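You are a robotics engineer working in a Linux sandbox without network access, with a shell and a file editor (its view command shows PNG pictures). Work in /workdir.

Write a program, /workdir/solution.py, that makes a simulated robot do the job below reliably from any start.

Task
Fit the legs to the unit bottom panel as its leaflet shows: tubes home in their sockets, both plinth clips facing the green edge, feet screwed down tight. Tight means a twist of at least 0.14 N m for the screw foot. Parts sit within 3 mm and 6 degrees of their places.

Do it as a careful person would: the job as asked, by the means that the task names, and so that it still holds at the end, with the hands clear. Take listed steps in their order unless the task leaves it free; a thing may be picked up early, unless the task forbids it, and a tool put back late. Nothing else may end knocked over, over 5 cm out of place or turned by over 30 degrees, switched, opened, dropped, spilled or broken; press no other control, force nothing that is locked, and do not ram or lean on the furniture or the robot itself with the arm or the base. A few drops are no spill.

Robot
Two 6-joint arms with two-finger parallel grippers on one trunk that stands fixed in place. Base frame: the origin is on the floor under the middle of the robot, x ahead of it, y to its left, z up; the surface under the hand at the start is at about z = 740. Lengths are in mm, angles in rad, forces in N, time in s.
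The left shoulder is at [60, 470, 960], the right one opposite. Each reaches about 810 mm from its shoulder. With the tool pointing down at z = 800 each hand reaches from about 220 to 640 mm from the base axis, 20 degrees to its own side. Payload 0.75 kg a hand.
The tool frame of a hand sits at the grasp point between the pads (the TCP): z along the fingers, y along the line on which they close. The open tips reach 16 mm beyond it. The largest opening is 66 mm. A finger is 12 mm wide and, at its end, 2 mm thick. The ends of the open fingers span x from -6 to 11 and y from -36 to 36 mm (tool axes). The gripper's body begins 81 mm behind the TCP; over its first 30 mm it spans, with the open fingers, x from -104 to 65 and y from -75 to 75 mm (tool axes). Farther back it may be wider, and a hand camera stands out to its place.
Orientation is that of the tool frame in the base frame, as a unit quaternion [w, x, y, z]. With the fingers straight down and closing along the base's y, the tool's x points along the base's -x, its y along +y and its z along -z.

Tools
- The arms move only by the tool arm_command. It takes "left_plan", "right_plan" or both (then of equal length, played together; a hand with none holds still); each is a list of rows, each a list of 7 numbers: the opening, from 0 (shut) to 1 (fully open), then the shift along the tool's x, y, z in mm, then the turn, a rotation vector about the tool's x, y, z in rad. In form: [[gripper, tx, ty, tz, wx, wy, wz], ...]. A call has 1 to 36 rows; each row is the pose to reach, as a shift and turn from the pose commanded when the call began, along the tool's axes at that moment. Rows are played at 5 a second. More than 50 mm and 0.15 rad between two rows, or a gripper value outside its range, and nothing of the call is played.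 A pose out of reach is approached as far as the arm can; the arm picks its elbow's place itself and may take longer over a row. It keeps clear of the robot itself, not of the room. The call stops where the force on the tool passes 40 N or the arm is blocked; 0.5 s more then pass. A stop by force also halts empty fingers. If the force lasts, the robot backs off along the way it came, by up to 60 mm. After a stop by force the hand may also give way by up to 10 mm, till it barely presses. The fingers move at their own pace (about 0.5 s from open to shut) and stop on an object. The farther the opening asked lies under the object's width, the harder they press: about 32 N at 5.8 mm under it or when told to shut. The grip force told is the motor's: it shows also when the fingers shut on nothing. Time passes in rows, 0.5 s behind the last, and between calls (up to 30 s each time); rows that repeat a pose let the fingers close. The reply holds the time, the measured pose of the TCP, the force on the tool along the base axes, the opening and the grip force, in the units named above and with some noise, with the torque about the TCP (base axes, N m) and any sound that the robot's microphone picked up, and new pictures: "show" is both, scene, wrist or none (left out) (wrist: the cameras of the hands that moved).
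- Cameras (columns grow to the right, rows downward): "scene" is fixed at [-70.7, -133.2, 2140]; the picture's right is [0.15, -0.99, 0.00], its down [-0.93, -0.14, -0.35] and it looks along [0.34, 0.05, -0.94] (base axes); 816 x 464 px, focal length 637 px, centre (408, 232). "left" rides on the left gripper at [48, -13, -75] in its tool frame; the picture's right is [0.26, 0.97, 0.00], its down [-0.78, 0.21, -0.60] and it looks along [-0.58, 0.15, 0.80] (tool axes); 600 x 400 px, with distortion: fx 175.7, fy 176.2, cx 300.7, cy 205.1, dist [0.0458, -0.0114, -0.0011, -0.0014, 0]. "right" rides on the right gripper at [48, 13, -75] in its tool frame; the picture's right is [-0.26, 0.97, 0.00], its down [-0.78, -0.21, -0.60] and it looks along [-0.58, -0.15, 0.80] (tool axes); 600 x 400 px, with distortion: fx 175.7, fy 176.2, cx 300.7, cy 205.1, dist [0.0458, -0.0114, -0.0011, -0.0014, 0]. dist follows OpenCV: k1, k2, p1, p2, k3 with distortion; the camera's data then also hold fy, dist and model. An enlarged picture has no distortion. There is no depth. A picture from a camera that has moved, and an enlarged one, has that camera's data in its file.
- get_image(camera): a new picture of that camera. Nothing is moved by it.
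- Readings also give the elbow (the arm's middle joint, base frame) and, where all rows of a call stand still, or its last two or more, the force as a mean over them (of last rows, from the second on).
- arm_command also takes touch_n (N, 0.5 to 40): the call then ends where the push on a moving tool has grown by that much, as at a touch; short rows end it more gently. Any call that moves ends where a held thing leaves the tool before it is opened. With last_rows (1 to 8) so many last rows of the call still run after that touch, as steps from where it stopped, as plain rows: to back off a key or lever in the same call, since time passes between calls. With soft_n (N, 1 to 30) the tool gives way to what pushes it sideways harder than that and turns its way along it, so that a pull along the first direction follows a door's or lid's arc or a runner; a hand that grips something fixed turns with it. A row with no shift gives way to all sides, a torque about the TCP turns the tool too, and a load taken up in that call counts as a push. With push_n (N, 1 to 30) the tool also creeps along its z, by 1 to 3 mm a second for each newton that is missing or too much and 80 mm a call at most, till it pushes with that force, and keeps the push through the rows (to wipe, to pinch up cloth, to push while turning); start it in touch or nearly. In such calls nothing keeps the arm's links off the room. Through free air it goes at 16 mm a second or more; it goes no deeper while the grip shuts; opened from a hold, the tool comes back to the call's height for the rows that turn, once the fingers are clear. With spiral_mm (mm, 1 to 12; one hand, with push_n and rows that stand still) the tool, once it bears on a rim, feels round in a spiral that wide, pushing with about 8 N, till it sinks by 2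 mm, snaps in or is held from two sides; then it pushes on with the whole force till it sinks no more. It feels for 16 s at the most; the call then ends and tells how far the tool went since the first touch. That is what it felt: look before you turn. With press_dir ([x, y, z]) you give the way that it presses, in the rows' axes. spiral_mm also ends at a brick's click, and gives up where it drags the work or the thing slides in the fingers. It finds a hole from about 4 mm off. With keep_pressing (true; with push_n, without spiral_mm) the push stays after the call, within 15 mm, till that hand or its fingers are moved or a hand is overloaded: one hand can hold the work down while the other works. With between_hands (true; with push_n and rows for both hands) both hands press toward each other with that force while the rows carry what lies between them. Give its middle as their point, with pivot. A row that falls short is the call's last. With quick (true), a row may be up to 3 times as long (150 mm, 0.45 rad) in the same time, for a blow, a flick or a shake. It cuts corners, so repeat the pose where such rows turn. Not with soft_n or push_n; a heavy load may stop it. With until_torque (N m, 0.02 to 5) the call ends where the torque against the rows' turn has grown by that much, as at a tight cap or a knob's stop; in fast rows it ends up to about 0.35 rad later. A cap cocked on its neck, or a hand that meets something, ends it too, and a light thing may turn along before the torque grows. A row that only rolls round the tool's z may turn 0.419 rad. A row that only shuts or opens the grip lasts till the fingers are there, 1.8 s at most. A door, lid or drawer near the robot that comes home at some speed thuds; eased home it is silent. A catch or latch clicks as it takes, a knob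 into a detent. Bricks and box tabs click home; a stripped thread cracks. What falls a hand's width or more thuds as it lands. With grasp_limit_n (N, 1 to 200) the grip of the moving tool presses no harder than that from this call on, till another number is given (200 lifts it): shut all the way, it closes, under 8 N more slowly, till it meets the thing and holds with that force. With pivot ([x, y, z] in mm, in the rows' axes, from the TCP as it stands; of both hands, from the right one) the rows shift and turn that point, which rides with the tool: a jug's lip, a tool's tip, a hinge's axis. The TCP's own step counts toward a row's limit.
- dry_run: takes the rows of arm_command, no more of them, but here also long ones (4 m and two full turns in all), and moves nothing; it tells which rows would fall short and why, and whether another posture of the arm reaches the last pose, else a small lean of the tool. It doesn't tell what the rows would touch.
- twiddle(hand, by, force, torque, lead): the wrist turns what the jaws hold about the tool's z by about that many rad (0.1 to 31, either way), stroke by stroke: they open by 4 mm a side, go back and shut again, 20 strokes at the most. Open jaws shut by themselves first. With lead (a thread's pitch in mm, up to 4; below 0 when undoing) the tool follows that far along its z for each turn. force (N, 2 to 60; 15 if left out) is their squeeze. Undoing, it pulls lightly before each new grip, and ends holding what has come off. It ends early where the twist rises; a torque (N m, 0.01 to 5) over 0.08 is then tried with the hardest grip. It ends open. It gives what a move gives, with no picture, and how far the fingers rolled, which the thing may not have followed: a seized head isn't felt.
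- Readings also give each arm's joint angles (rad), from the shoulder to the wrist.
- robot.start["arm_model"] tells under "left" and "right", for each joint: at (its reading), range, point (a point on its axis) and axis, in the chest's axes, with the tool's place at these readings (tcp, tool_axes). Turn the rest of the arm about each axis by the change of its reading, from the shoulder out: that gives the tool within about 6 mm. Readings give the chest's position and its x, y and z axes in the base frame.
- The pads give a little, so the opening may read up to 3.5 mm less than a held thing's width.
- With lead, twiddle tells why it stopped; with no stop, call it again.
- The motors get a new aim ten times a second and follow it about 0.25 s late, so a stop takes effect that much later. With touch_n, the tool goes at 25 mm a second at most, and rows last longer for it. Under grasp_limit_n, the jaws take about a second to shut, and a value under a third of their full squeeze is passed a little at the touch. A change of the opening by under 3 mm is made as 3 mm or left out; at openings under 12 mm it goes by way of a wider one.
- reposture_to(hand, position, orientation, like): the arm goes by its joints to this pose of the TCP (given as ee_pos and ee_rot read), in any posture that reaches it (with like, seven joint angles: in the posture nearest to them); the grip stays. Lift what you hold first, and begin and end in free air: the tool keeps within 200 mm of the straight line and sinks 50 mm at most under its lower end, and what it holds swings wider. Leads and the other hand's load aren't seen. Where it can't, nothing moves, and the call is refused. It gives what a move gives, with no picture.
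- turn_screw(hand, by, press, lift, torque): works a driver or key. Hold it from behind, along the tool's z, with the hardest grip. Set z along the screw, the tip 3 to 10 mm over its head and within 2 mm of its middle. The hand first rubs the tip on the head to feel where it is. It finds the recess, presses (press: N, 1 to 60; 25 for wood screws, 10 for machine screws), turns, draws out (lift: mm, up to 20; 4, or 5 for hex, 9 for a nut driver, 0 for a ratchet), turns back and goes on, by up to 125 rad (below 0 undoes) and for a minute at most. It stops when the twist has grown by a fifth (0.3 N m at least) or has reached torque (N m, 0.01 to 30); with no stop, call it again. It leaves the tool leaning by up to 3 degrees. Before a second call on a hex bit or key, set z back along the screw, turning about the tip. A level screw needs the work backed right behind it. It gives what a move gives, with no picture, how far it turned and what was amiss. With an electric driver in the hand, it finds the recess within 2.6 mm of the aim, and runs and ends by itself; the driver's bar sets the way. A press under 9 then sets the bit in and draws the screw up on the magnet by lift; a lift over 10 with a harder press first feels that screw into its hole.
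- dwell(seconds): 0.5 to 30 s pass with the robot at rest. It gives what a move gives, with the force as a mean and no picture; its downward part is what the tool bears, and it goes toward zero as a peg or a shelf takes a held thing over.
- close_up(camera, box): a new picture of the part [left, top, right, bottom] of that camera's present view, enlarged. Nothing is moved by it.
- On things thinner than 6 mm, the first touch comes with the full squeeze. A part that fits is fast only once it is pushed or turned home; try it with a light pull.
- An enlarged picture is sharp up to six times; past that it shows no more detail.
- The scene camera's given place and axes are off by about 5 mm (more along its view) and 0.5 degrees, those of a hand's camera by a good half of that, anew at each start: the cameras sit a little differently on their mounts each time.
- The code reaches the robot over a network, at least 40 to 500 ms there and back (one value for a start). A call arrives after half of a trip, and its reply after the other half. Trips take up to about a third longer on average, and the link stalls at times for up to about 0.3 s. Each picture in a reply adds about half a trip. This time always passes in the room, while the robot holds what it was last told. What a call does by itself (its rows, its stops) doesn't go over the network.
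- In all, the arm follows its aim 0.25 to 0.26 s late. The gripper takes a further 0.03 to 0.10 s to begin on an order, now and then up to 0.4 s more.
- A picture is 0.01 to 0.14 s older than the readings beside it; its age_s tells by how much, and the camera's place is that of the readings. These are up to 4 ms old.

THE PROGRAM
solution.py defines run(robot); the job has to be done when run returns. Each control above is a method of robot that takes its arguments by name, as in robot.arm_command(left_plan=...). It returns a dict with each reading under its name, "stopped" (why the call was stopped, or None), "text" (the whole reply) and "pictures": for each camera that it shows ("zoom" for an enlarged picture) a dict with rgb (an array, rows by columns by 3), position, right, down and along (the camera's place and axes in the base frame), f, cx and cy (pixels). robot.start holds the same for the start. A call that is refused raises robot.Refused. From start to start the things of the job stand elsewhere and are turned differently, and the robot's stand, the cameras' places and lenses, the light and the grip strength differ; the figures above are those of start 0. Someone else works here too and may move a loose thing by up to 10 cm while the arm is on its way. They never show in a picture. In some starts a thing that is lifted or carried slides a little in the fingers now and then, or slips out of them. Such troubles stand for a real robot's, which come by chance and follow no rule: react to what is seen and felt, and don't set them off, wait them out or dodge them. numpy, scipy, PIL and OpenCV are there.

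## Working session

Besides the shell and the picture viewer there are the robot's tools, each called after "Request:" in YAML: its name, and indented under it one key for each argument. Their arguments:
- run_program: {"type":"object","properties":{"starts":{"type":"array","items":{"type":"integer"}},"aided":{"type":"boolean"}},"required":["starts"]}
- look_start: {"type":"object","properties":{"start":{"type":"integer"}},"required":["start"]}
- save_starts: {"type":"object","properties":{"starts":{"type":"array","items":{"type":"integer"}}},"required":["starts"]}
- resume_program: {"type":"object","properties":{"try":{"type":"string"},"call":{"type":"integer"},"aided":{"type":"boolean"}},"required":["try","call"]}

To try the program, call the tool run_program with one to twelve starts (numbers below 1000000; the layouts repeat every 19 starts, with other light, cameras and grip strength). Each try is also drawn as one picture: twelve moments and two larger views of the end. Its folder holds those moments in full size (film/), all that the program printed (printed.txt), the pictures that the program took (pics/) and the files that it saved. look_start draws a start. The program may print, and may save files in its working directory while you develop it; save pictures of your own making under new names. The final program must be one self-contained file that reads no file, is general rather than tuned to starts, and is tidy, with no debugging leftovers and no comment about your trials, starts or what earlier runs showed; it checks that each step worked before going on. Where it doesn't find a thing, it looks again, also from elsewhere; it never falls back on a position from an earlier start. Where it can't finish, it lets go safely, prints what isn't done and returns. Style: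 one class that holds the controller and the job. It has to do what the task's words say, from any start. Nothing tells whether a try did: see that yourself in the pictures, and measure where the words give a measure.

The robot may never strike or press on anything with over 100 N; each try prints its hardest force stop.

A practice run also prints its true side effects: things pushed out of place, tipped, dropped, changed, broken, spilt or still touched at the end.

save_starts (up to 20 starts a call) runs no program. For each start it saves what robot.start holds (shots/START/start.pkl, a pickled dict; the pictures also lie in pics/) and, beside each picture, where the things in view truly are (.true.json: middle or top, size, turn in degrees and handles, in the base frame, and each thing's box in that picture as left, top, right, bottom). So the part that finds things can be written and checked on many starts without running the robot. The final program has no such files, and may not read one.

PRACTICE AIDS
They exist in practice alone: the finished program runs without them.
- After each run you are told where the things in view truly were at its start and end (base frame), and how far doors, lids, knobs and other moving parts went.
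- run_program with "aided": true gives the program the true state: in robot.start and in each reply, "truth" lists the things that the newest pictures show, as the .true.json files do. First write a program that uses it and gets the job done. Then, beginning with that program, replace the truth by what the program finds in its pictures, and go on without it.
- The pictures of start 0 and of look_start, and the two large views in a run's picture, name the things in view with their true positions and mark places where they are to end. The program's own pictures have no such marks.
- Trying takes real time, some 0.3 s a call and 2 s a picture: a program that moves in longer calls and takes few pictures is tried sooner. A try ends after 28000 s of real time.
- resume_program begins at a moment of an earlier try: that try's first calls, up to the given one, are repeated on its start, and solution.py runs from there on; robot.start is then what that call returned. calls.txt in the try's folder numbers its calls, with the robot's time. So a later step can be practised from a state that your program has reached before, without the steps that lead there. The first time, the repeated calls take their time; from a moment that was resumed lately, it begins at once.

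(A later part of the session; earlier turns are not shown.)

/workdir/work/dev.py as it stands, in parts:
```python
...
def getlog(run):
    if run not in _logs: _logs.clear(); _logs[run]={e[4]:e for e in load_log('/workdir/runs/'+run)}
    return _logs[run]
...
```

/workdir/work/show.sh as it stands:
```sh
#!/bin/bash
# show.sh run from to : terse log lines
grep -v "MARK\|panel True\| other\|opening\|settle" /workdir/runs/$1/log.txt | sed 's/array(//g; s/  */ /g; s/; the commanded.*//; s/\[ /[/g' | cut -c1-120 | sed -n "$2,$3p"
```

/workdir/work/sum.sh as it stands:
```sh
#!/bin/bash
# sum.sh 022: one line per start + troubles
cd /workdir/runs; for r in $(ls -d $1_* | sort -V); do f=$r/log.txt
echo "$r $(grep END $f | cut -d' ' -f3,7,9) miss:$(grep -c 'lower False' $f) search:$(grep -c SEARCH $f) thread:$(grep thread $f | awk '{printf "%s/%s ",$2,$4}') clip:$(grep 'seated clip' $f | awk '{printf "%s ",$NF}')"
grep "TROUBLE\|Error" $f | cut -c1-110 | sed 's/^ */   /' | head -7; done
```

Request:
run_program:
  starts: [31,32,33,34,35,36,37,38,39,40,41,42]
  aided: false

```text
start 31: the program ran to its end; ended at 950 s after 563 calls; force stops 0; side effects: none; picture: runs/024_start31/film.png
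truly, at the start (base frame, mm): unit bottom panel middle [404.0, -55.0, 773.0], turned -90.0 degrees; leg tube middle [531.0, 291.0, 797.0], turned 161.0 degrees; leg tube middle [286.0, 151.0, 797.0], turned 50.0 degrees; leg tube middle [616.0, 233.0, 757.0], turned -72.0 degrees; leg tube middle [301.0, 236.0, 797.0], turned -36.0 degrees; plinth clip middle [263.0, 340.0, 765.0], turned 123.0 degrees; plinth clip middle [451.0, 350.0, 765.0], turned -101.0 degrees; screw foot middle [335.0, -280.0, 773.0], turned -90.0 degrees; screw foot middle [349.0, -411.0, 772.0], turned 159.0 degrees; screw foot middle [435.0, -280.0, 773.0], turned -90.0 degrees; screw foot middle [534.0, -345.0, 771.0], turned 163.0 degrees; unit legs kit board middle [395.0, -55.0, 758.0], turned -90.0 degrees; unit legs leaflet middle [696.0, -2.0, 873.0], turned -87.0 degrees
truly, at the end (base frame, mm): unit bottom panel middle [405.0, -55.0, 773.0], turned -90.0 degrees; leg tube middle [480.0, -160.0, 823.0], turned 147.0 degrees; leg tube middle [330.0, -160.0, 823.0], turned 86.0 degrees; leg tube middle [480.0, 50.0, 823.0], turned -94.0 degrees; plinth clip middle [321.0, 50.0, 813.0], turned -90.0 degrees; plinth clip middle [320.0, -160.0, 813.0], turned -90.0 degrees; screw foot middle [330.0, -160.0, 867.0], turned -124.0 degrees; screw foot middle [330.0, 50.0, 867.0], turned -68.0 degrees; screw foot middle [480.0, -160.0, 867.0], turned -93.0 degrees; screw foot middle [480.0, 50.0, 867.0], turned 128.0 degrees; brown mailer right inner wall middle [353.0, 659.0, 741.0], turned to 0.0 degrees (shut 90.0, open 0.0); brown mailer right wall top middle [353.0, 692.0, 741.0], turned to 0.0 degrees (shut 90.0, open 0.0); wax tin middle [480.0, 585.0, 749.0], turned -90.0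 degrees; brown mailer right front ear middle [267.0, 735.0, 741.0], turned to -0.0 degrees (shut 90.0, open 0.0); brown mailer right outer wall middle [353.0, 726.0, 741.0], turned to -0.0 degrees (shut 90.0, open 0.0); yellow carton middle [515.0, 665.0, 749.0], turned -84.0 degrees
truly, parts that move: brown mailer right inner wall turns from 90 (shut) to 0 (open) degrees: 0 at the start, 0 to 0 on the way, 0 at the end; brown mailer right wall top turns from 90 (shut) to 0 (open) degrees: 0 at the start, 0 to 0 on the way, 0 at the end; brown mailer right front ear turns from 90 (shut) to 0 (open) degrees: -0 at the start, -0 to -0 on the way, -0 at the end; brown mailer right outer wall turns from 90 (shut) to 0 (open) degrees: -0 at the start, -0 to -0 on the way, -0 at the end; brown mailer right back ear turns from 90 (shut) to 0 (open) degrees: 0 at the start, 0 to 0 on the way, 0 at the end

start 32: the program ran to its end; ended at 1162 s after 546 calls; force stops 0; side effects: none; picture: runs/024_start32/film.png
truly, at the start (base frame, mm): unit bottom panel middle [397.0, 113.0, 773.0], turned -91.0 degrees; leg tube middle [271.0, 507.0, 797.0], turned -65.0 degrees; leg tube middle [254.0, 344.0, 797.0], turned 34.0 degrees; leg tube middle [388.0, 494.0, 797.0], turned 89.0 degrees; leg tube middle [452.0, 480.0, 797.0], turned -2.0 degrees; plinth clip middle [582.0, 402.0, 765.0], turned 94.0 degrees; plinth clip middle [312.0, 427.0, 765.0], turned 149.0 degrees; screw foot middle [371.0, -278.0, 771.0], turned 163.0 degrees; screw foot middle [259.0, -260.0, 771.0], turned 20.0 degrees; screw foot middle [503.0, -139.0, 771.0], turned 65.0 degrees; screw foot middle [274.0, -144.0, 771.0], turned -45.0 degrees; unit legs kit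 board middle [387.0, 113.0, 758.0], turned -91.0 degrees; unit legs leaflet middle [679.0, 32.0, 873.0], turned -90.0 degrees
truly, at the end (base frame, mm): unit bottom panel middle [396.0, 114.0, 773.0], turned -91.0 degrees; leg tube middle [324.0, 220.0, 823.0], turned -94.0 degrees; leg tube middle [474.0, 217.0, 823.0], turned 86.0 degrees; leg tube middle [470.0, 7.0, 823.0], turned 86.0 degrees; leg tube middle [320.0, 10.0, 823.0], turned -34.0 degrees; plinth clip middle [314.0, 220.0, 813.0], turned -89.0 degrees; plinth clip middle [310.0, 10.0, 813.0], turned -88.0 degrees; screw foot middle [324.0, 220.0, 867.0], turned 114.0 degrees; screw foot middle [320.0, 10.0, 867.0], turned -59.0 degrees; screw foot middle [470.0, 7.0, 867.0], turned 121.0 degrees; screw foot middle [474.0, 217.0, 867.0], turned -45.0 degrees; brown mailer right inner wall middle [353.0, 809.0, 741.0], turned to 0.0 degrees (shut 90.0, open 0.0); brown mailer right wall top middle [353.0, 842.0, 741.0], turned to 0.0 degrees (shut 90.0, open 0.0)
truly, parts that move: brown mailer right inner wall turns from 90 (shut) to 0 (open) degrees: 0 at the start, 0 to 0 on the way, 0 at the end; brown mailer right wall top turns from 90 (shut) to 0 (open) degrees: 0 at the start, 0 to 0 on the way, 0 at the end; brown mailer right outer wall turns from 90 (shut) to 0 (open) degrees: -0 at the start, -0 to -0 on the way, -0 at the end; brown mailer right back ear turns from 90 (shut) to 0 (open) degrees: 0 at the start, 0 to 0 on the way, 0 at the end; brown mailer right front ear turns from 90 (shut) to 0 (open) degrees: -0 at the start, -0 to -0 on the way, -0 at the end

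start 33: the program ran to its end; ended at 977 s after 550 calls; force stops 0; side effects: none; picture: runs/024_start33/film.png
truly, at the start (base frame, mm): unit bottom panel middle [371.0, 75.0, 773.0], turned 1.0 degrees; leg tube middle [358.0, 243.0, 797.0], turned 49.0 degrees; leg tube middle [508.0, 377.0, 797.0], turned 162.0 degrees; leg tube middle [375.0, 438.0, 797.0], turned -67.0 degrees; leg tube middle [294.0, 398.0, 797.0], turned 79.0 degrees; plinth clip middle [278.0, 316.0, 765.0], turned -128.0 degrees; plinth clip middle [277.0, 472.0, 765.0], turned 138.0 degrees; screw foot middle [502.0, -245.0, 771.0], turned -29.0 degrees; screw foot middle [419.0, -324.0, 771.0], turned 164.0 degrees; screw foot middle [281.0, -263.0, 772.0], turned 53.0 degrees; screw foot middle [488.0, -141.0, 771.0], turned -16.0 degrees; unit legs kit board middle [372.0, 85.0, 758.0], turned -88.0 degrees; unit legs leaflet middle [666.0, 189.0, 873.0], turned -89.0 degrees
truly, at the end (base frame, mm): unit bottom panel middle [371.0, 75.0, 773.0], turned 1.0 degrees; leg tube middle [477.0, 2.0, 823.0], turned -1.0 degrees; leg tube middle [475.0, 152.0, 823.0], turned 178.0 degrees; leg tube middle [267.0, 0.0, 823.0], turned -62.0 degrees; leg tube middle [265.0, 149.0, 823.0], turned 58.0 degrees; plinth clip middle [477.0, -8.0, 813.0], turned 0.0 degrees; plinth clip middle [267.0, -10.0, 813.0], turned 1.0 degrees; screw foot middle [475.0, 152.0, 867.0], turned 15.0 degrees; screw foot middle [267.0, 0.0, 867.0], turned 178.0 degrees; screw foot middle [265.0, 149.0, 867.0], turned -69.0 degrees; screw foot middle [477.0, 2.0, 867.0], turned 28.0 degrees; wax tin middle [480.0, 735.0, 749.0], turned -90.0 degrees; brown mailer right inner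 wall middle [353.0, 809.0, 741.0], turned to 0.0 degrees (shut 90.0, open 0.0)
truly, parts that move: brown mailer right inner wall turns from 90 (shut) to 0 (open) degrees: 0 at the start, 0 to 0 on the way, 0 at the end; brown mailer right wall top turns from 90 (shut) to 0 (open) degrees: 0 at the start, 0 to 0 on the way, 0 at the end; brown mailer right outer wall turns from 90 (shut) to 0 (open) degrees: -0 at the start, -0 to -0 on the way, -0 at the end

start 34: the program ran to its end; ended at 1054 s after 576 calls; force stops 0; side effects: none; picture: runs/024_start34/film.png
truly, at the start (base frame, mm): unit bottom panel middle [483.0, 99.0, 773.0], turned -89.0 degrees; leg tube middle [555.0, 470.0, 797.0], turned 82.0 degrees; leg tube middle [599.0, 285.0, 797.0], turned -176.0 degrees; leg tube middle [475.0, 469.0, 797.0], turned 127.0 degrees; leg tube middle [546.0, 325.0, 797.0], turned -89.0 degrees; plinth clip middle [363.0, 495.0, 765.0], turned 115.0 degrees; plinth clip middle [347.0, 354.0, 765.0], turned -113.0 degrees; screw foot middle [347.0, -232.0, 771.0], turned -13.0 degrees; screw foot middle [472.0, -291.0, 771.0], turned 155.0 degrees; screw foot middle [568.0, -97.0, 771.0], turned 81.0 degrees; screw foot middle [559.0, -216.0, 773.0], turned -5.0 degrees; unit legs kit board middle [474.0, 99.0, 758.0], turned -89.0 degrees
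truly, at the end (base frame, mm): unit bottom panel middle [472.0, 94.0, 773.0], turned -91.0 degrees; leg tube middle [549.0, 198.0, 823.0], turned 87.0 degrees; leg tube middle [400.0, 201.0, 823.0], turned 146.0 degrees; leg tube middle [545.0, -12.0, 823.0], turned 149.0 degrees; leg tube middle [395.0, -9.0, 823.0], turned -154.0 degrees; plinth clip middle [385.0, -9.0, 813.0], turned -91.0 degrees; plinth clip middle [390.0, 201.0, 813.0], turned -90.0 degrees; screw foot middle [549.0, 198.0, 867.0], turned -92.0 degrees; screw foot middle [400.0, 201.0, 867.0], turned 90.0 degrees; screw foot middle [545.0, -12.0, 867.0], turned 108.0 degrees; screw foot middle [395.0, -9.0, 867.0], turned 4.0 degrees; brown mailer right inner wall middle [453.0, 809.0, 741.0], turned to 0.0 degrees (shut 90.0, open 0.0)
truly, parts that move: brown mailer right inner wall turns from 90 (shut) to 0 (open) degrees: 0 at the start, 0 to 0 on the way, 0 at the end; brown mailer right wall top turns from 90 (shut) to 0 (open) degrees: 0 at the start, 0 to 0 on the way, 0 at the end; brown mailer right back ear turns from 90 (shut) to 0 (open) degrees: 0 at the start, 0 to 0 on the way, 0 at the end; brown mailer right outer wall turns from 90 (shut) to 0 (open) degrees: -0 at the start, -0 to -0 on the way, -0 at the end; brown mailer right front ear turns from 90 (shut) to 0 (open) degrees: -0 at the start, -0 to -0 on the way, -0 at the end

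start 35: the program ran to its end; ended at 1088 s after 533 calls; force stops 0; side effects: none; picture: runs/024_start35/film.png
truly, at the start (base frame, mm): unit bottom panel middle [492.0, 84.0, 773.0], turned -91.0 degrees; leg tube middle [409.0, 369.0, 797.0], turned 123.0 degrees; leg tube middle [475.0, 309.0, 797.0], turned -91.0 degrees; leg tube middle [362.0, 459.0, 797.0], turned -115.0 degrees; leg tube middle [435.0, 435.0, 797.0], turned 148.0 degrees; plinth clip middle [549.0, 477.0, 765.0], turned 62.0 degrees; plinth clip middle [381.0, 305.0, 765.0], turned -91.0 degrees; screw foot middle [420.0, -140.0, 773.0], turned -91.0 degrees; screw foot middle [346.0, -159.0, 771.0], turned 55.0 degrees; screw foot middle [595.0, -232.0, 771.0], turned -146.0 degrees; screw foot middle [349.0, -301.0, 771.0], turned -72.0 degrees; unit legs kit board middle [483.0, 84.0, 758.0], turned -91.0 degrees; wax tin middle [580.0, 685.0, 749.0], turned -90.0 degrees
truly, at the end (base frame, mm): unit bottom panel middle [492.0, 84.0, 773.0], turned -91.0 degrees; leg tube middle [416.0, -20.0, 823.0], turned 29.0 degrees; leg tube middle [566.0, -22.0, 823.0], turned -94.0 degrees; leg tube middle [420.0, 190.0, 823.0], turned -152.0 degrees; leg tube middle [570.0, 188.0, 823.0], turned -153.0 degrees; plinth clip middle [407.0, -20.0, 813.0], turned -92.0 degrees; plinth clip middle [410.0, 190.0, 813.0], turned -91.0 degrees; screw foot middle [416.0, -20.0, 867.0], turned -138.0 degrees; screw foot middle [570.0, 188.0, 867.0], turned 51.0 degrees; screw foot middle [566.0, -22.0, 867.0], turned -104.0 degrees; screw foot middle [420.0, 190.0, 867.0], turned -149.0 degrees; brown mailer right inner wall middle [453.0, 759.0, 741.0], turned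 to 0.0 degrees (shut 90.0, open 0.0); brown mailer right wall top middle [453.0, 792.0, 741.0], turned to 0.0 degrees (shut 90.0, open 0.0); wax tin middle [580.0, 685.0, 749.0], turned -90.0 degrees; brown mailer right front ear middle [367.0, 835.0, 741.0], turned to -0.0 degrees (shut 90.0, open 0.0)
truly, parts that move: brown mailer right inner wall turns from 90 (shut) to 0 (open) degrees: 0 at the start, 0 to 0 on the way, 0 at the end; brown mailer right wall top turns from 90 (shut) to 0 (open) degrees: 0 at the start, 0 to 0 on the way, 0 at the end; brown mailer right front ear turns from 90 (shut) to 0 (open) degrees: -0 at the start, -0 to -0 on the way, -0 at the end; brown mailer right outer wall turns from 90 (shut) to 0 (open) degrees: -0 at the start, -0 to -0 on the way, -0 at the end; brown mailer right back ear turns from 90 (shut) to 0 (open) degrees: 0 at the start, 0 to 0 on the way, 0 at the end

start 36: the program ran to its end; ended at 991 s after 566 calls; force stops 0; side effects: none; picture: runs/024_start36/film.png
truly, at the start (base frame, mm): unit bottom panel middle [495.0, 48.0, 773.0], turned -89.0 degrees; leg tube middle [620.0, 375.0, 797.0], turned 58.0 degrees; leg tube middle [336.0, 234.0, 797.0], turned -25.0 degrees; leg tube middle [547.0, 406.0, 797.0], turned -40.0 degrees; leg tube middle [411.0, 238.0, 797.0], turned 130.0 degrees; plinth clip middle [365.0, 314.0, 765.0], turned -44.0 degrees; plinth clip middle [358.0, 443.0, 765.0], turned 11.0 degrees; screw foot middle [376.0, -201.0, 771.0], turned -44.0 degrees; screw foot middle [568.0, -316.0, 771.0], turned 171.0 degrees; screw foot middle [584.0, -235.0, 771.0], turned -4.0 degrees; screw foot middle [397.0, -346.0, 771.0], turned 86.0 degrees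; unit legs kit board middle [485.0, 48.0, 758.0], turned -89.0 degrees
truly, at the end (base frame, mm): unit bottom panel middle [494.0, 48.0, 773.0], turned -89.0 degrees; leg tube middle [569.0, 153.0, 823.0], turned 29.0 degrees; leg tube middle [419.0, 152.0, 823.0], turned -33.0 degrees; leg tube middle [421.0, -58.0, 823.0], turned -33.0 degrees; leg tube middle [571.0, -57.0, 823.0], turned 149.0 degrees; plinth clip middle [411.0, -58.0, 813.0], turned -88.0 degrees; plinth clip middle [409.0, 152.0, 813.0], turned -88.0 degrees; screw foot middle [571.0, -57.0, 867.0], turned 0.0 degrees; screw foot middle [419.0, 152.0, 867.0], turned 153.0 degrees; screw foot middle [421.0, -58.0, 867.0], turned 23.0 degrees; screw foot middle [569.0, 153.0, 867.0], turned -5.0 degrees; brown mailer right inner wall middle [453.0, 759.0, 741.0], turned to 0.0 degrees (shut 90.0, open 0.0); brown mailer right wall top middle [453.0, 792.0, 741.0], turned to 0.0 degrees (shut 90.0, open 0.0); wax tin middle [580.0, 685.0, 749.0], turned -90.0 degrees
truly, parts that move: brown mailer right inner wall turns from 90 (shut) to 0 (open) degrees: 0 at the start, 0 to 0 on the way, 0 at the end; brown mailer right wall top turns from 90 (shut) to 0 (open) degrees: 0 at the start, 0 to 0 on the way, 0 at the end; brown mailer right front ear turns from 90 (shut) to 0 (open) degrees: -0 at the start, -0 to -0 on the way, -0 at the end; brown mailer right outer wall turns from 90 (shut) to 0 (open) degrees: -0 at the start, -0 to -0 on the way, -0 at the end; brown mailer right back ear turns from 90 (shut) to 0 (open) degrees: 0 at the start, 0 to 0 on the way, 0 at the end

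start 37: the program ran to its end; ended at 996 s after 558 calls; force stops 1, the hardest at 50 N; side effects: none; picture: runs/024_start37/film.png
truly, at the start (base frame, mm): unit bottom panel middle [486.0, 97.0, 773.0], turned -91.0 degrees; leg tube middle [609.0, 281.0, 797.0], turned 14.0 degrees; leg tube middle [373.0, 456.0, 797.0], turned 62.0 degrees; leg tube middle [562.0, 455.0, 797.0], turned 67.0 degrees; leg tube middle [453.0, 460.0, 797.0], turned -16.0 degrees; plinth clip middle [625.0, 439.0, 765.0], turned -173.0 degrees; plinth clip middle [352.0, 379.0, 765.0], turned -146.0 degrees; screw foot middle [411.0, -126.0, 773.0], turned -91.0 degrees; screw foot middle [336.0, -225.0, 771.0], turned 148.0 degrees; screw foot middle [511.0, -128.0, 773.0], turned -91.0 degrees; screw foot middle [588.0, -168.0, 771.0], turned -56.0 degrees; unit legs kit board middle [477.0, 98.0, 758.0], turned -91.0 degrees; unit legs leaflet middle [761.0, -40.0, 873.0], turned -92.0 degrees
truly, at the end (base frame, mm): unit bottom panel middle [473.0, 88.0, 773.0], turned -97.0 degrees; leg tube middle [560.0, 184.0, 823.0], turned 23.0 degrees; leg tube middle [411.0, 201.0, 823.0], turned 20.0 degrees; leg tube middle [387.0, -8.0, 823.0], turned -40.0 degrees; leg tube middle [536.0, -25.0, 823.0], turned -39.0 degrees; plinth clip middle [402.0, 201.0, 813.0], turned -95.0 degrees; plinth clip middle [377.0, -7.0, 813.0], turned -96.0 degrees; screw foot middle [560.0, 184.0, 867.0], turned -54.0 degrees; screw foot middle [411.0, 201.0, 867.0], turned -103.0 degrees; screw foot middle [387.0, -8.0, 867.0], turned -101.0 degrees; screw foot middle [536.0, -25.0, 867.0], turned -77.0 degrees; brown mailer right inner wall middle [453.0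, 759.0, 741.0], turned to 0.0 degrees (shut 90.0, open 0.0); brown mailer right wall top middle [453.0, 792.0, 741.0], turned to 0.0 degrees (shut 90.0, open 0.0); brown mailer right front ear middle [367.0, 835.0, 741.0], turned to -0.0 degrees (shut 90.0, open 0.0)
truly, parts that move: brown mailer right inner wall turns from 90 (shut) to 0 (open) degrees: 0 at the start, 0 to 0 on the way, 0 at the end; brown mailer right wall top turns from 90 (shut) to 0 (open) degrees: 0 at the start, 0 to 0 on the way, 0 at the end; brown mailer right front ear turns from 90 (shut) to 0 (open) degrees: -0 at the start, -0 to -0 on the way, -0 at the end; brown mailer right outer wall turns from 90 (shut) to 0 (open) degrees: -0 at the start, -0 to -0 on the way, -0 at the end; brown mailer right back ear turns from 90 (shut) to 0 (open) degrees: 0 at the start, 0 to 0 on the way, 0 at the end

start 38: the program ran to its end; ended at 819 s after 507 calls; force stops 0; side effects: none; picture: runs/024_start38/film.png
truly, at the start (base frame, mm): unit bottom panel middle [425.0, -23.0, 773.0], turned -90.0 degrees; leg tube middle [542.0, 307.0, 797.0], turned 64.0 degrees; leg tube middle [405.0, 202.0, 797.0], turned -90.0 degrees; leg tube middle [409.0, 335.0, 797.0], turned -166.0 degrees; leg tube middle [515.0, 364.0, 797.0], turned 95.0 degrees; plinth clip middle [330.0, 310.0, 765.0], turned -143.0 degrees; plinth clip middle [332.0, 218.0, 765.0], turned -155.0 degrees; screw foot middle [285.0, -290.0, 771.0], turned 4.0 degrees; screw foot middle [415.0, -410.0, 771.0], turned -111.0 degrees; screw foot middle [512.0, -260.0, 771.0], turned 7.0 degrees; screw foot middle [504.0, -403.0, 771.0], turned 79.0 degrees; unit legs kit board middle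 [415.0, -23.0, 758.0], turned -90.0 degrees; unit legs leaflet middle [682.0, 87.0, 873.0], turned -90.0 degrees
truly, at the end (base frame, mm): unit bottom panel middle [425.0, -23.0, 773.0], turned -90.0 degrees; leg tube middle [501.0, 82.0, 823.0], turned 89.0 degrees; leg tube middle [425.0, -135.0, 786.0], turned -39.0 degrees; leg tube middle [351.0, 81.0, 823.0], turned -150.0 degrees; leg tube middle [351.0, -128.0, 823.0], turned 90.0 degrees; plinth clip middle [341.0, 82.0, 813.0], turned -89.0 degrees; plinth clip middle [341.0, -128.0, 813.0], turned -91.0 degrees; screw foot middle [285.0, -290.0, 771.0], turned 4.0 degrees; screw foot middle [351.0, 81.0, 867.0], turned 26.0 degrees; screw foot middle [458.0, -90.0, 792.0], turned 118.0 degrees; screw foot middle [501.0, 82.0, 867.0], turned 33.0 degrees; brown mailer right inner wall middle [403.0, 709.0, 741.0], turned to 0.0 degrees (shut 90.0, open 0.0); brown mailer right wall top middle [403.0, 742.0, 741.0], turned to 0.0 degrees (shut 90.0, open 0.0); wax tin middle [530.0, 635.0, 749.0], turned -90.0 degrees; brown mailer right front ear middle [317.0, 785.0, 741.0], turned to -0.0 degrees (shut 90.0, open 0.0); brown mailer right outer wall middle [403.0, 776.0, 741.0], turned to -0.0 degrees (shut 90.0, open 0.0)
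truly, parts that move: brown mailer right inner wall turns from 90 (shut) to 0 (open) degrees: 0 at the start, 0 to 0 on the way, 0 at the end; brown mailer right wall top turns from 90 (shut) to 0 (open) degrees: 0 at the start, 0 to 0 on the way, 0 at the end; brown mailer right front ear turns from 90 (shut) to 0 (open) degrees: -0 at the start, -0 to -0 on the way, -0 at the end; brown mailer right outer wall turns from 90 (shut) to 0 (open) degrees: -0 at the start, -0 to -0 on the way, -0 at the end
Stopping: the panel was not found
Not done: the tube at socket 4
Not done: the foot at socket 2
Not done: the foot at socket 4

start 39: the program ran to its end; ended at 859 s after 524 calls; force stops 0; side effects: none; picture: runs/024_start39/film.png
truly, at the start (base frame, mm): unit bottom panel middle [404.0, 145.0, 773.0], turned -90.0 degrees; leg tube middle [305.0, 421.0, 797.0], turned -87.0 degrees; leg tube middle [521.0, 530.0, 797.0], turned -126.0 degrees; leg tube middle [250.0, 385.0, 797.0], turned -99.0 degrees; leg tube middle [608.0, 464.0, 757.0], turned -88.0 degrees; plinth clip middle [348.0, 544.0, 765.0], turned -74.0 degrees; plinth clip middle [425.0, 515.0, 765.0], turned -69.0 degrees; screw foot middle [293.0, -246.0, 771.0], turned 113.0 degrees; screw foot middle [441.0, -249.0, 771.0], turned -174.0 degrees; screw foot middle [261.0, -77.0, 771.0], turned 11.0 degrees; screw foot middle [525.0, -118.0, 771.0], turned -78.0 degrees; unit legs kit board middle [395.0, 145.0, 758.0], turned -90.0 degrees; unit legs leaflet middle [664.0, 178.0, 873.0], turned -92.0 degrees; wax tin middle [480.0, 785.0, 749.0], turned -90.0 degrees
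truly, at the end (base frame, mm): unit bottom panel middle [405.0, 145.0, 773.0], turned -90.0 degrees; leg tube middle [480.0, 250.0, 823.0], turned -94.0 degrees; leg tube middle [330.0, 40.0, 823.0], turned -153.0 degrees; leg tube middle [330.0, 250.0, 823.0], turned -93.0 degrees; leg tube middle [480.0, 40.0, 823.0], turned -93.0 degrees; plinth clip middle [320.0, 40.0, 813.0], turned -91.0 degrees; plinth clip middle [320.0, 250.0, 813.0], turned -90.0 degrees; screw foot middle [330.0, 40.0, 867.0], turned -130.0 degrees; screw foot middle [330.0, 250.0, 867.0], turned 60.0 degrees; screw foot middle [480.0, 250.0, 867.0], turned 7.0 degrees; screw foot middle [480.0, 40.0, 867.0], turned -20.0 degrees; wax tin middle [480.0, 785.0, 749.0], turned -90.0 degrees
truly, parts that move: brown mailer right back ear turns from 90 (shut) to 0 (open) degrees: 0 at the start, 0 to 0 on the way, 0 at the end; brown mailer right lid wing turns from 90 (shut) to 0 (open) degrees: 0 at the start, 0 to 0 on the way, 0 at the end; brown mailer right inner wall turns from 90 (shut) to 0 (open) degrees: 0 at the start, 0 to 0 on the way, 0 at the end; brown mailer right wall top turns from 90 (shut) to 0 (open) degrees: 0 at the start, 0 to 0 on the way, 0 at the end; brown mailer right outer wall turns from 90 (shut) to 0 (open) degrees: -0 at the start, -0 to -0 on the way, -0 at the end

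start 40: the program ran to its end; ended at 828 s after 500 calls; force stops 0; side effects: none; picture: runs/024_start40/film.png
truly, at the start (base frame, mm): unit bottom panel middle [423.0, 142.0, 773.0], turned -90.0 degrees; leg tube middle [357.0, 519.0, 797.0], turned -168.0 degrees; leg tube middle [402.0, 366.0, 797.0], turned -90.0 degrees; leg tube middle [540.0, 460.0, 797.0], turned -37.0 degrees; leg tube middle [487.0, 367.0, 797.0], turned -90.0 degrees; plinth clip middle [519.0, 537.0, 765.0], turned 42.0 degrees; plinth clip middle [324.0, 451.0, 765.0], turned -171.0 degrees; screw foot middle [389.0, -269.0, 771.0], turned 9.0 degrees; screw foot middle [309.0, -129.0, 772.0], turned -63.0 degrees; screw foot middle [507.0, -175.0, 771.0], turned 112.0 degrees; screw foot middle [310.0, -257.0, 771.0], turned 103.0 degrees; unit legs kit board middle [414.0, 142.0, 758.0], turned -90.0 degrees; unit legs leaflet middle [702.0, 185.0, 873.0], turned -96.0 degrees
truly, at the end (base frame, mm): unit bottom panel middle [423.0, 142.0, 773.0], turned -90.0 degrees; leg tube middle [348.0, 246.0, 823.0], turned 147.0 degrees; leg tube middle [498.0, 247.0, 823.0], turned -93.0 degrees; leg tube middle [499.0, 37.0, 823.0], turned -33.0 degrees; leg tube middle [349.0, 36.0, 823.0], turned -93.0 degrees; plinth clip middle [339.0, 36.0, 813.0], turned -90.0 degrees; plinth clip middle [338.0, 246.0, 813.0], turned -91.0 degrees; screw foot middle [499.0, 37.0, 867.0], turned -39.0 degrees; screw foot middle [498.0, 247.0, 867.0], turned -65.0 degrees; screw foot middle [349.0, 36.0, 867.0], turned 155.0 degrees; screw foot middle [348.0, 246.0, 867.0], turned 9.0 degrees
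truly, parts that move: brown mailer right back ear turns from 90 (shut) to 0 (open) degrees: 0 at the start, 0 to 0 on the way, 0 at the end; brown mailer right lid wing turns from 90 (shut) to 0 (open) degrees: 0 at the start, 0 to 0 on the way, 0 at the end; brown mailer right inner wall turns from 90 (shut) to 0 (open) degrees: 0 at the start, 0 to 0 on the way, 0 at the end; brown mailer right wall top turns from 90 (shut) to 0 (open) degrees: 0 at the start, 0 to 0 on the way, 0 at the end

start 41: the program ran to its end; ended at 883 s after 516 calls; force stops 0; side effects: none; picture: runs/024_start41/film.png
truly, at the start (base frame, mm): unit bottom panel middle [430.0, -5.0, 773.0], turned -91.0 degrees; leg tube middle [293.0, 369.0, 797.0], turned 106.0 degrees; leg tube middle [413.0, 220.0, 797.0], turned -91.0 degrees; leg tube middle [550.0, 375.0, 797.0], turned 132.0 degrees; leg tube middle [356.0, 292.0, 797.0], turned -138.0 degrees; plinth clip middle [370.0, 391.0, 765.0], turned 99.0 degrees; plinth clip middle [287.0, 198.0, 765.0], turned 74.0 degrees; screw foot middle [320.0, -401.0, 771.0], turned -82.0 degrees; screw foot middle [533.0, -232.0, 771.0], turned -110.0 degrees; screw foot middle [393.0, -362.0, 772.0], turned 100.0 degrees; screw foot middle [528.0, -362.0, 771.0], turned -113.0 degrees; unit legs kit board middle [421.0, -5.0, 758.0], turned -91.0 degrees; unit legs leaflet middle [699.0, 7.0, 873.0], turned -90.0 degrees
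truly, at the end (base frame, mm): unit bottom panel middle [430.0, -5.0, 773.0], turned -91.0 degrees; leg tube middle [357.0, 100.0, 823.0], turned 86.0 degrees; leg tube middle [505.0, -111.0, 823.0], turned -91.0 degrees; leg tube middle [355.0, -110.0, 823.0], turned 26.0 degrees; leg tube middle [507.0, 99.0, 823.0], turned -93.0 degrees; plinth clip middle [345.0, -110.0, 813.0], turned -91.0 degrees; plinth clip middle [347.0, 100.0, 813.0], turned -90.0 degrees; screw foot middle [355.0, -110.0, 867.0], turned -41.0 degrees; screw foot middle [505.0, -111.0, 867.0], turned -81.0 degrees; screw foot middle [357.0, 100.0, 867.0], turned -114.0 degrees; screw foot middle [507.0, 99.0, 867.0], turned -161.0 degrees; wax tin middle [530.0, 635.0, 749.0], turned -90.0 degrees; brown mailer right front ear middle [317.0, 785.0, 741.0], turned to -0.0 degrees (shut 90.0, open 0.0); brown mailer right outer wall middle [403.0, 776.0, 741.0], turned to -0.0 degrees (shut 90.0, open 0.0); yellow carton middle [565.0, 715.0, 749.0], turned -84.0 degrees
truly, parts that move: brown mailer right inner wall turns from 90 (shut) to 0 (open) degrees: 0 at the start, 0 to 0 on the way, 0 at the end; brown mailer right wall top turns from 90 (shut) to 0 (open) degrees: 0 at the start, 0 to 0 on the way, 0 at the end; brown mailer right front ear turns from 90 (shut) to 0 (open) degrees: -0 at the start, -0 to -0 on the way, -0 at the end; brown mailer right outer wall turns from 90 (shut) to 0 (open) degrees: -0 at the start, -0 to -0 on the way, -0 at the end; brown mailer right back ear turns from 90 (shut) to 0 (open) degrees: 0 at the start, 0 to 0 on the way, 0 at the end

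start 42: the program ran to its end; ended at 755 s after 515 calls; force stops 0; side effects: none; picture: runs/024_start42/film.png
truly, at the start (base frame, mm): unit bottom panel middle [380.0, 24.0, 773.0], turned 87.0 degrees; leg tube middle [437.0, 220.0, 797.0], turned 93.0 degrees; leg tube middle [511.0, 246.0, 797.0], turned -120.0 degrees; leg tube middle [522.0, 362.0, 797.0], turned 76.0 degrees; leg tube middle [249.0, 375.0, 797.0], turned 128.0 degrees; plinth clip middle [428.0, 429.0, 765.0], turned 141.0 degrees; plinth clip middle [295.0, 305.0, 765.0], turned -74.0 degrees; screw foot middle [316.0, -173.0, 773.0], turned -91.0 degrees; screw foot middle [301.0, -315.0, 771.0], turned -108.0 degrees; screw foot middle [500.0, -254.0, 771.0], turned -115.0 degrees; screw foot middle [390.0, -306.0, 772.0], turned -177.0 degrees; unit legs kit board middle [380.0, 51.0, 758.0], turned -91.0 degrees; unit legs leaflet middle [693.0, -49.0, 873.0], turned -101.0 degrees
truly, at the end (base frame, mm): unit bottom panel middle [380.0, 25.0, 773.0], turned 87.0 degrees; leg tube middle [460.0, 125.0, 823.0], turned 85.0 degrees; leg tube middle [298.0, -76.0, 823.0], turned -97.0 degrees; leg tube middle [448.0, -84.0, 823.0], turned 83.0 degrees; leg tube middle [310.0, 134.0, 823.0], turned 144.0 degrees; plinth clip middle [458.0, -85.0, 813.0], turned 87.0 degrees; plinth clip middle [469.0, 124.0, 813.0], turned 84.0 degrees; screw foot middle [298.0, -76.0, 867.0], turned -97.0 degrees; screw foot middle [448.0, -84.0, 867.0], turned 5.0 degrees; screw foot middle [460.0, 125.0, 867.0], turned -150.0 degrees; screw foot middle [310.0, 134.0, 867.0], turned -17.0 degrees; brown mailer right inner wall middle [353.0, 759.0, 741.0], turned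 to 0.0 degrees (shut 90.0, open 0.0); brown mailer right wall top middle [353.0, 792.0, 741.0], turned to 0.0 degrees (shut 90.0, open 0.0); brown mailer right outer wall middle [353.0, 826.0, 741.0], turned to -0.0 degrees (shut 90.0, open 0.0); brown mailer right front ear middle [267.0, 835.0, 741.0], turned to -0.0 degrees (shut 90.0, open 0.0)
truly, parts that move: brown mailer right inner wall turns from 90 (shut) to 0 (open) degrees: 0 at the start, 0 to 0 on the way, 0 at the end; brown mailer right wall top turns from 90 (shut) to 0 (open) degrees: 0 at the start, 0 to 0 on the way, 0 at the end; brown mailer right outer wall turns from 90 (shut) to 0 (open) degrees: -0 at the start, -0 to -0 on the way, -0 at the end; brown mailer right back ear turns from 90 (shut) to 0 (open) degrees: 0 at the start, 0 to 0 on the way, 0 at the end; brown mailer right front ear turns from 90 (shut) to 0 (open) degrees: -0 at the start, -0 to -0 on the way, -0 at the end
```

```bash
cd /workdir; work/sum.sh 024
```

```text
024_start31 563 949.8 109 miss:0 search:1 thread:None/-0.4 None/0.6 None/-0.7 None/-0.4  clip:-0.3 0.0 
   TROUBLE #131 stopped on the way: stopped in row 19 (left hand): the held thing left the tool; the commanded 
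024_start32 546 1161.7 379 miss:0 search:2 thread:None/-0.0 None/0.1 None/0.5 None/1.4  clip:1.3 -0.2 
   TROUBLE #146 a clip is not where it was
024_start33 550 976.6 150 miss:3 search:1 thread:None/-0.5 None/1.5 None/0.5 None/0.7  clip:-0.3 0.9 
   TROUBLE #172 the fingers missed a foot
   TROUBLE #276 a foot is not where it was
024_start34 576 1053.9 86 miss:0 search:0 thread:None/1.7 None/-0.2 None/0.5 None/-1.0  clip:0.4 -0.5 
024_start35 533 1088.1 84 miss:0 search:0 thread:None/0.2 None/-0.0 None/-0.2 None/0.3  clip:-0.2 -0.7 
024_start36 566 991.0 93 miss:0 search:0 thread:None/-0.2 None/0.3 None/0.6 None/0.1  clip:0.5 2.1 
024_start37 558 995.9 136 miss:1 search:0 thread:None/-0.1 None/0.0 None/-0.2 None/-1.1  clip:-0.6 -0.2 
   TROUBLE #161 the fingers missed a clip
024_start38 507 819.4 127 miss:3 search:0 thread:None/0.0 None/0.3  clip:-1.0 -0.0 
   TROUBLE #379 a tube is not in its socket
   TROUBLE #383 the hand does not get to its place
   TROUBLE #389 the foot does not show in the fingers
   TROUBLE #405 the panel was not found
   TROUBLE #421 the panel was not found
   TROUBLE #437 the panel was not found
   TROUBLE #453 the panel was not found
024_start39 524 859.3 107 miss:0 search:1 thread:None/1.1 None/-0.4 None/0.2 None/0.2  clip:0.3 -0.6 
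   TROUBLE #249 no room for the hand
   TROUBLE #261 a foot is not where it was
024_start40 500 827.6 80 miss:0 search:0 thread:None/0.4 None/-0.3 None/0.8 None/-0.2  clip:-0.3 -0.5 
024_start41 516 883.0 118 miss:0 search:0 thread:None/0.2 None/-1.1 None/1.5 None/0.0  clip:0.4 1.3 
024_start42 515 755.2 83 miss:0 search:0 thread:None/1.2 None/3.6 None/0.5 None/-1.0  clip:-0.8 -0.9 
```

```bash
cd /workdir; work/show.sh 024_start38 1 400 | awk '/BRING foot/{c++} c>=3' | head -90
```

```text
BRING foot 3
 plan ('right', 'lean 10 w 52', 'cost 2.4', [513.3, -256.1, 770.1]), '->', 3, None)
 refit foot 0.79 0.91/333 [-0.9 -0.3 0.9 -0.2 1. 0. ] 
 hold 0.74/299 [0.7 -0.1 0.3 -0.1 0.3 0. ] 
 put_on #358
 hold 0.68/287 [-0.5 -0. -0.4 -0. 0.4 -0. ] 
 refit tube 0.77 0.84/77 [-0.2 -0. 0.2 0.2 0.1 0. ] 
 run_up 4 [-0.1 0.5 1.2 0.2]
 #368 lower False foot [3.5 2.6 7.3 1.2] F [0.3 0.6 8.3]
 hold 0.66/282 [1.6 0.2 -7.8 0.6 -2. -0. ] 
 refit tube 0.38 0.38/45 [0.2 0.2 -0. -0.1 0. -0. ] 
 run_up 4 [1.5 1.1 2.6 0.6]
 #376 lower False foot [5.6 3. 18.5 1.9] F [5.9 5.1 15.9]
 hold 0.72/298 [-8.1 0.2 1.9 0.1 11.9 0. ] 
 refit tube 0.29 0.34/91 [-0.1 0.2 0. 1.6 0.9 0. ] 
 TROUBLE #379 a tube is not in its socket
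RECOVER
 put_down #382
 TROUBLE #383 the hand does not get to its place
RECOVER
 put_down #386
 #389 panel False 0.69 0.73/442 [-1.9 0.3 0.9 -0. -0. -0.2]
 TROUBLE #389 the foot does not show in the fingers
RECOVER
 #392 panel False 0.69 0.72/259 [-0.4 -0.1 0.5 0.1 0.2 -0.1]
 #397 panel False 0.69 0.72/259 [0.5 0.2 0.4 0.1 0. 0.1]
 #399 panel False 0.20 0.28/207 [17.9 7.6 -0.5 -0. 0.1 1.4]
 #401 panel False 0.20 0.26/139 [-5.2 13.5 -0. -0. 0. -1.5]
 #403 panel False 0.21 0.23/301 [27.4 33.9 0.2 0. 0. 17. ]
 #405 panel False 0.19 0.24/255 [-2.7 4.3 -0. 0. -0. 0.7]
 TROUBLE #405 the panel was not found
RECOVER
 #408 panel False 0.17 0.23/243 [-0.4 -0.4 0.1 -0. 0. -1.1]
 #413 panel False 0.66 0.70/258 [0.4 -0. 0.2 0. 0. -0. ]
 #415 panel False 0.37 0.42/332 [1. -38.3 -0.9 0. 0.2 25.4]
 #417 panel False 0.32 0.38/315 [-12.2 -34.2 0.1 -0. -0. 19.7]
 #421 panel False 0.64 0.67/259 [0.2 0.3 0.2 0. 0. 0.1]
 TROUBLE #421 the panel was not found
RECOVER
 #424 panel False 0.65 0.68/253 [0.5 0.4 0.4 0.1 0.1 0.2]
 #429 panel False 0.65 0.69/257 [0.3 0.1 0.3 0. 0. 0. ]
 #431 panel False 0.26 0.30/280 [-58.1 -16.1 -0.6 -0. 0.1 0.5]
 #433 panel False 0.32 0.38/309 [-12.2 -34. 0.2 -0. -0. 19.7]
 #437 panel False 0.65 0.68/261 [0.6 0.1 0.4 0.1 0. 0. ]
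 TROUBLE #437 the panel was not found
RECOVER
 #440 panel False 0.65 0.68/252 [0.9 0.3 0.3 0.1 0.1 0.1]
 #445 panel False 0.66 0.68/256 [0.2 0.4 0.2 0. -0. 0.1]
 #447 panel False 0.27 0.32/316 [-52.3 -24.7 0.1 0. -0. 2.4]
 #449 panel False 0.33 0.38/307 [-9. -34.2 0.2 -0. -0. 20.9]
 #451 panel False 0.34 0.38/209 [0.9 1.7 -0.8 0. 0.1 0.5]
 #453 panel False 0.38 0.43/231 [1. 3. -0.5 0. 0.1 -0.7]
 TROUBLE #453 the panel was not found
RECOVER
 #456 panel False 0.38 0.44/219 [7.5 2.8 -0. 0. 0. -0.3]
 #461 panel False 0.57 0.62/268 [-0.1 -0.7 0.3 -0. -0. 0.1]
 #463 panel False 0.22 0.26/191 [0.9 -0.9 0.2 -0. 0. 1.5]
 #465 panel False 0.28 0.33/275 [24.9 27.1 0. 0. 0. 14.8]
 #469 panel False 0.53 0.56/280 [0.3 -0.4 0.4 -0. -0. 0.2]
 TROUBLE #469 the panel was not found
RECOVER
 #472 panel False 0.58 0.62/264 [-0.5 -0.1 0.3 -0. -0.1 0.3]
 #477 panel False 0.56 0.60/269 [-0.4 -0.6 0.3 -0. -0. 0.1]
 #479 panel False 0.26 0.31/282 [43.7 20.4 0.3 -0. 0. -0.7]
 #481 panel False 0.27 0.31/275 [25.2 27.3 0.1 -0. 0. 14.9]
 #485 panel False 0.54 0.57/277 [0. -0.4 0.2 0. -0. 0.1]
 TROUBLE #485 the panel was not found
RECOVER
 #488 panel False 0.58 0.62/268 [-0.4 -0.4 0.4 -0. -0.1 0.2]
 #493 panel False 0.58 0.63/269 [-0.4 -0.5 0.1 0. 0. 0.1]
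 #495 panel False 0.27 0.32/277 [42.6 20.9 0. 0. 0. -0.5]
 #497 panel False 0.24 0.27/280 [22.7 30.4 -0. 0. -0. 10.8]
 #499 panel False 0.28 0.33/266 [-1.4 -2.1 -0. -0. -0. 0.9]
 #501 panel False 0.44 0.48/213 [-10.7 -3.6 -0.2 -0. -0. -0.3]
 TROUBLE #501 the panel was not found
TROUBLE #501 the panel was not found
END calls 507 pics 172 t 819.4 cpu 127
```

```bash
cd /workdir; cat work/v8.py; cat work/v7.py; python3 - <<'E'
exec(open('/workdir/work/dev.py').read())
lg=getlog('024_start38')
for n in range(352,384):
    nm,k,r,snap,_=lg[n]
    if nm!='arm_command': print(n,nm,end=' | '); continue
    h='left' if 'left_plan' in k else 'right'; P=np.array(k[h+'_plan'])
    print('\n',n,len(P),P[-1,:4].round(1),'pos',r[h+'_ee_pos'],'F',r[h+'_force'],r[h+'_opening'],end=' ')
E
```

```text
# v8.py run n... : plain pictures of calls
exec(open('/workdir/work/dev.py').read())
run=sys.argv[1]; lg=getlog(run); ims=[]
for n in sys.argv[2:]:
    p=list(lg[int(n)][2]['pictures'].values())[0]; im=((p['rgb'][:,:,::-1]/255.)**.75*255).astype(np.uint8); s=min(600/im.shape[1],400/im.shape[0]); im=cv2.resize(im,None,fx=s,fy=s,interpolation=cv2.INTER_AREA)
    cv2.putText(im,n,(5,20),0,.7,(0,0,255),2); ims.append(im)
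tile(ims,3 if len(ims)>4 else 2,'work/a.png')
# v7.py run:n ...  close-up of a look with the nearest part fitted (left: plain, right: overlay)
exec(open('/workdir/work/dev.py').read())
ims=[]
for a in sys.argv[1:]:
    run,n=a.split(':'); J,arm,views=replay(run,int(n)); J.sight_panel(views); z=views[-1]
    p=min(J.parts,key=lambda p:np.linalg.norm(project(z,moved(J.where(p),p.kind.middle))-z.size/2))
    T=J.where(p); f=locate(views,p.kind.outline,T,level_doubt(p.kind,T,4,.1,1.5),J.scenery(p)); print(a,p.kind.name,round(f.share,2),twist_of(inverse(T)@f.T))
    im=bright(z,.7); e=visible_edges(z,p.kind.outline,f.T,J.scenery(p),1.5); tg,nm,st=match_edges(z,e,f.T,3); px=project(z,moved(f.T,e.points)); miss=((tg-px)*nm).sum(1)
    for (u,v),s,m in zip(px,st,miss): cv2.circle(im,(int(u),int(v)),1,(0,255,0) if s>.06 and abs(m)<1.5 else (255,0,0) if s<=.06 else (0,0,255),-1)
    s=600/max(im.shape); ims.append(cv2.resize(im,None,fx=s,fy=s,interpolation=cv2.INTER_AREA))
tile(ims,3,'work/a.png')
352 get_image | 353 close_up | 
 354 7 [ 1.  -7.  -6.4 83. ] pos [510.2, -264.0, 796.9] F [-6.0, -3.0, 2.8] 65.8 
 355 1 [0. 0. 0. 0.] pos [511.5, -263.9, 797.2] F [-5.3, -2.4, 1.3] 50.2 
 356 3 [  0.   -8.8   2.8 -45.5] pos [510.1, -264.2, 829.1] F [-0.3, 1.1, -4.1] 50.2 357 get_image | 358 close_up | 
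 359 11 [  0.    7.8 137.5 -96.4] pos [498.1, -131.7, 939.9] F [-8.9, -7.4, -2.4] 50.0 360 get_image | 361 close_up | 
 362 8 [ 0.   4.2 -8.2 21. ] pos [500.6, -132.3, 921.5] F [2.0, 1.4, 2.4] 50.0 
 363 8 [ 0.   0.3  0.6 -1.3] pos [500.9, -132.5, 923.4] F [1.4, 1.8, 2.5] 50.0 
 364 8 [0.  0.6 0.5 0.4] pos [499.6, -131.5, 923.1] F [1.4, 0.9, 1.7] 49.8 
 365 8 [ 0.   0.1 -0.5  0.2] pos [499.6, -131.6, 924.0] F [0.4, 1.2, 2.9] 49.8 
 366 3 [ 0.   1.4 -0.2  8.8] pos [499.7, -131.6, 914.9] F [0.5, 0.9, 2.7] 49.8 
 367 3 [ 0.   1.  -0.2  6.9] pos [501.5, -130.7, 912.7] F [3.1, 1.8, 9.2] 49.8 
 368 2 [ 0.  -1.3 -0.2  3.3] pos [502.6, -130.2, 912.9] F [0.3, 0.6, 8.3] 49.8 
 369 3 [  0.  -12.3   2.4 -47.8] pos [501.5, -131.2, 931.1] F [0.1, 1.3, -3.8] 49.8 370 get_image | 371 close_up | 
 372 8 [ 0.  10.  -1.3 20.6] pos [499.7, -129.6, 934.5] F [3.2, 3.4, 7.5] 49.8 
 373 8 [ 0.   1.3 -1.8  3.4] pos [501.0, -129.2, 933.9] F [5.8, 6.0, 10.2] 49.8 
 374 8 [ 0.   1.8 -1.1  1.8] pos [499.7, -130.7, 933.7] F [2.1, 3.0, 9.1] 49.8 
 375 8 [ 0.   0.5 -0.6  1.9] pos [500.9, -130.8, 933.4] F [5.9, 5.6, 11.3] 49.8 
 376 4 [ 0.   0.9 -0.2  9.8] pos [504.0, -129.5, 932.2] F [5.9, 5.1, 15.9] 49.8 
 377 2 [  0.  -13.4   1.3 -44.2] pos [503.5, -132.6, 941.5] F [-1.1, 0.4, -4.3] 49.8 378 get_image | 379 close_up | 
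 380 4 [  0.   -3.1  -0.2 -28.8] pos [502.4, -134.1, 969.0] F [-2.4, -1.4, -4.6] 49.8 
 381 5 [ 0.  55.7 40.5 19.2] pos [442.6, -126.1, 946.9] F [7.5, 5.9, 0.0] 49.8 382 get_image | 
 383 11 [  0.   23.3 162.3 128.2] pos [349.6, 25.1, 898.2] F [1.1, 4.0, 31.9] 49.8 
```

```bash
cd /workdir; python3 work/v8.py 024_start38 360 361 370 371 378 379
```

```text
(no output)
```

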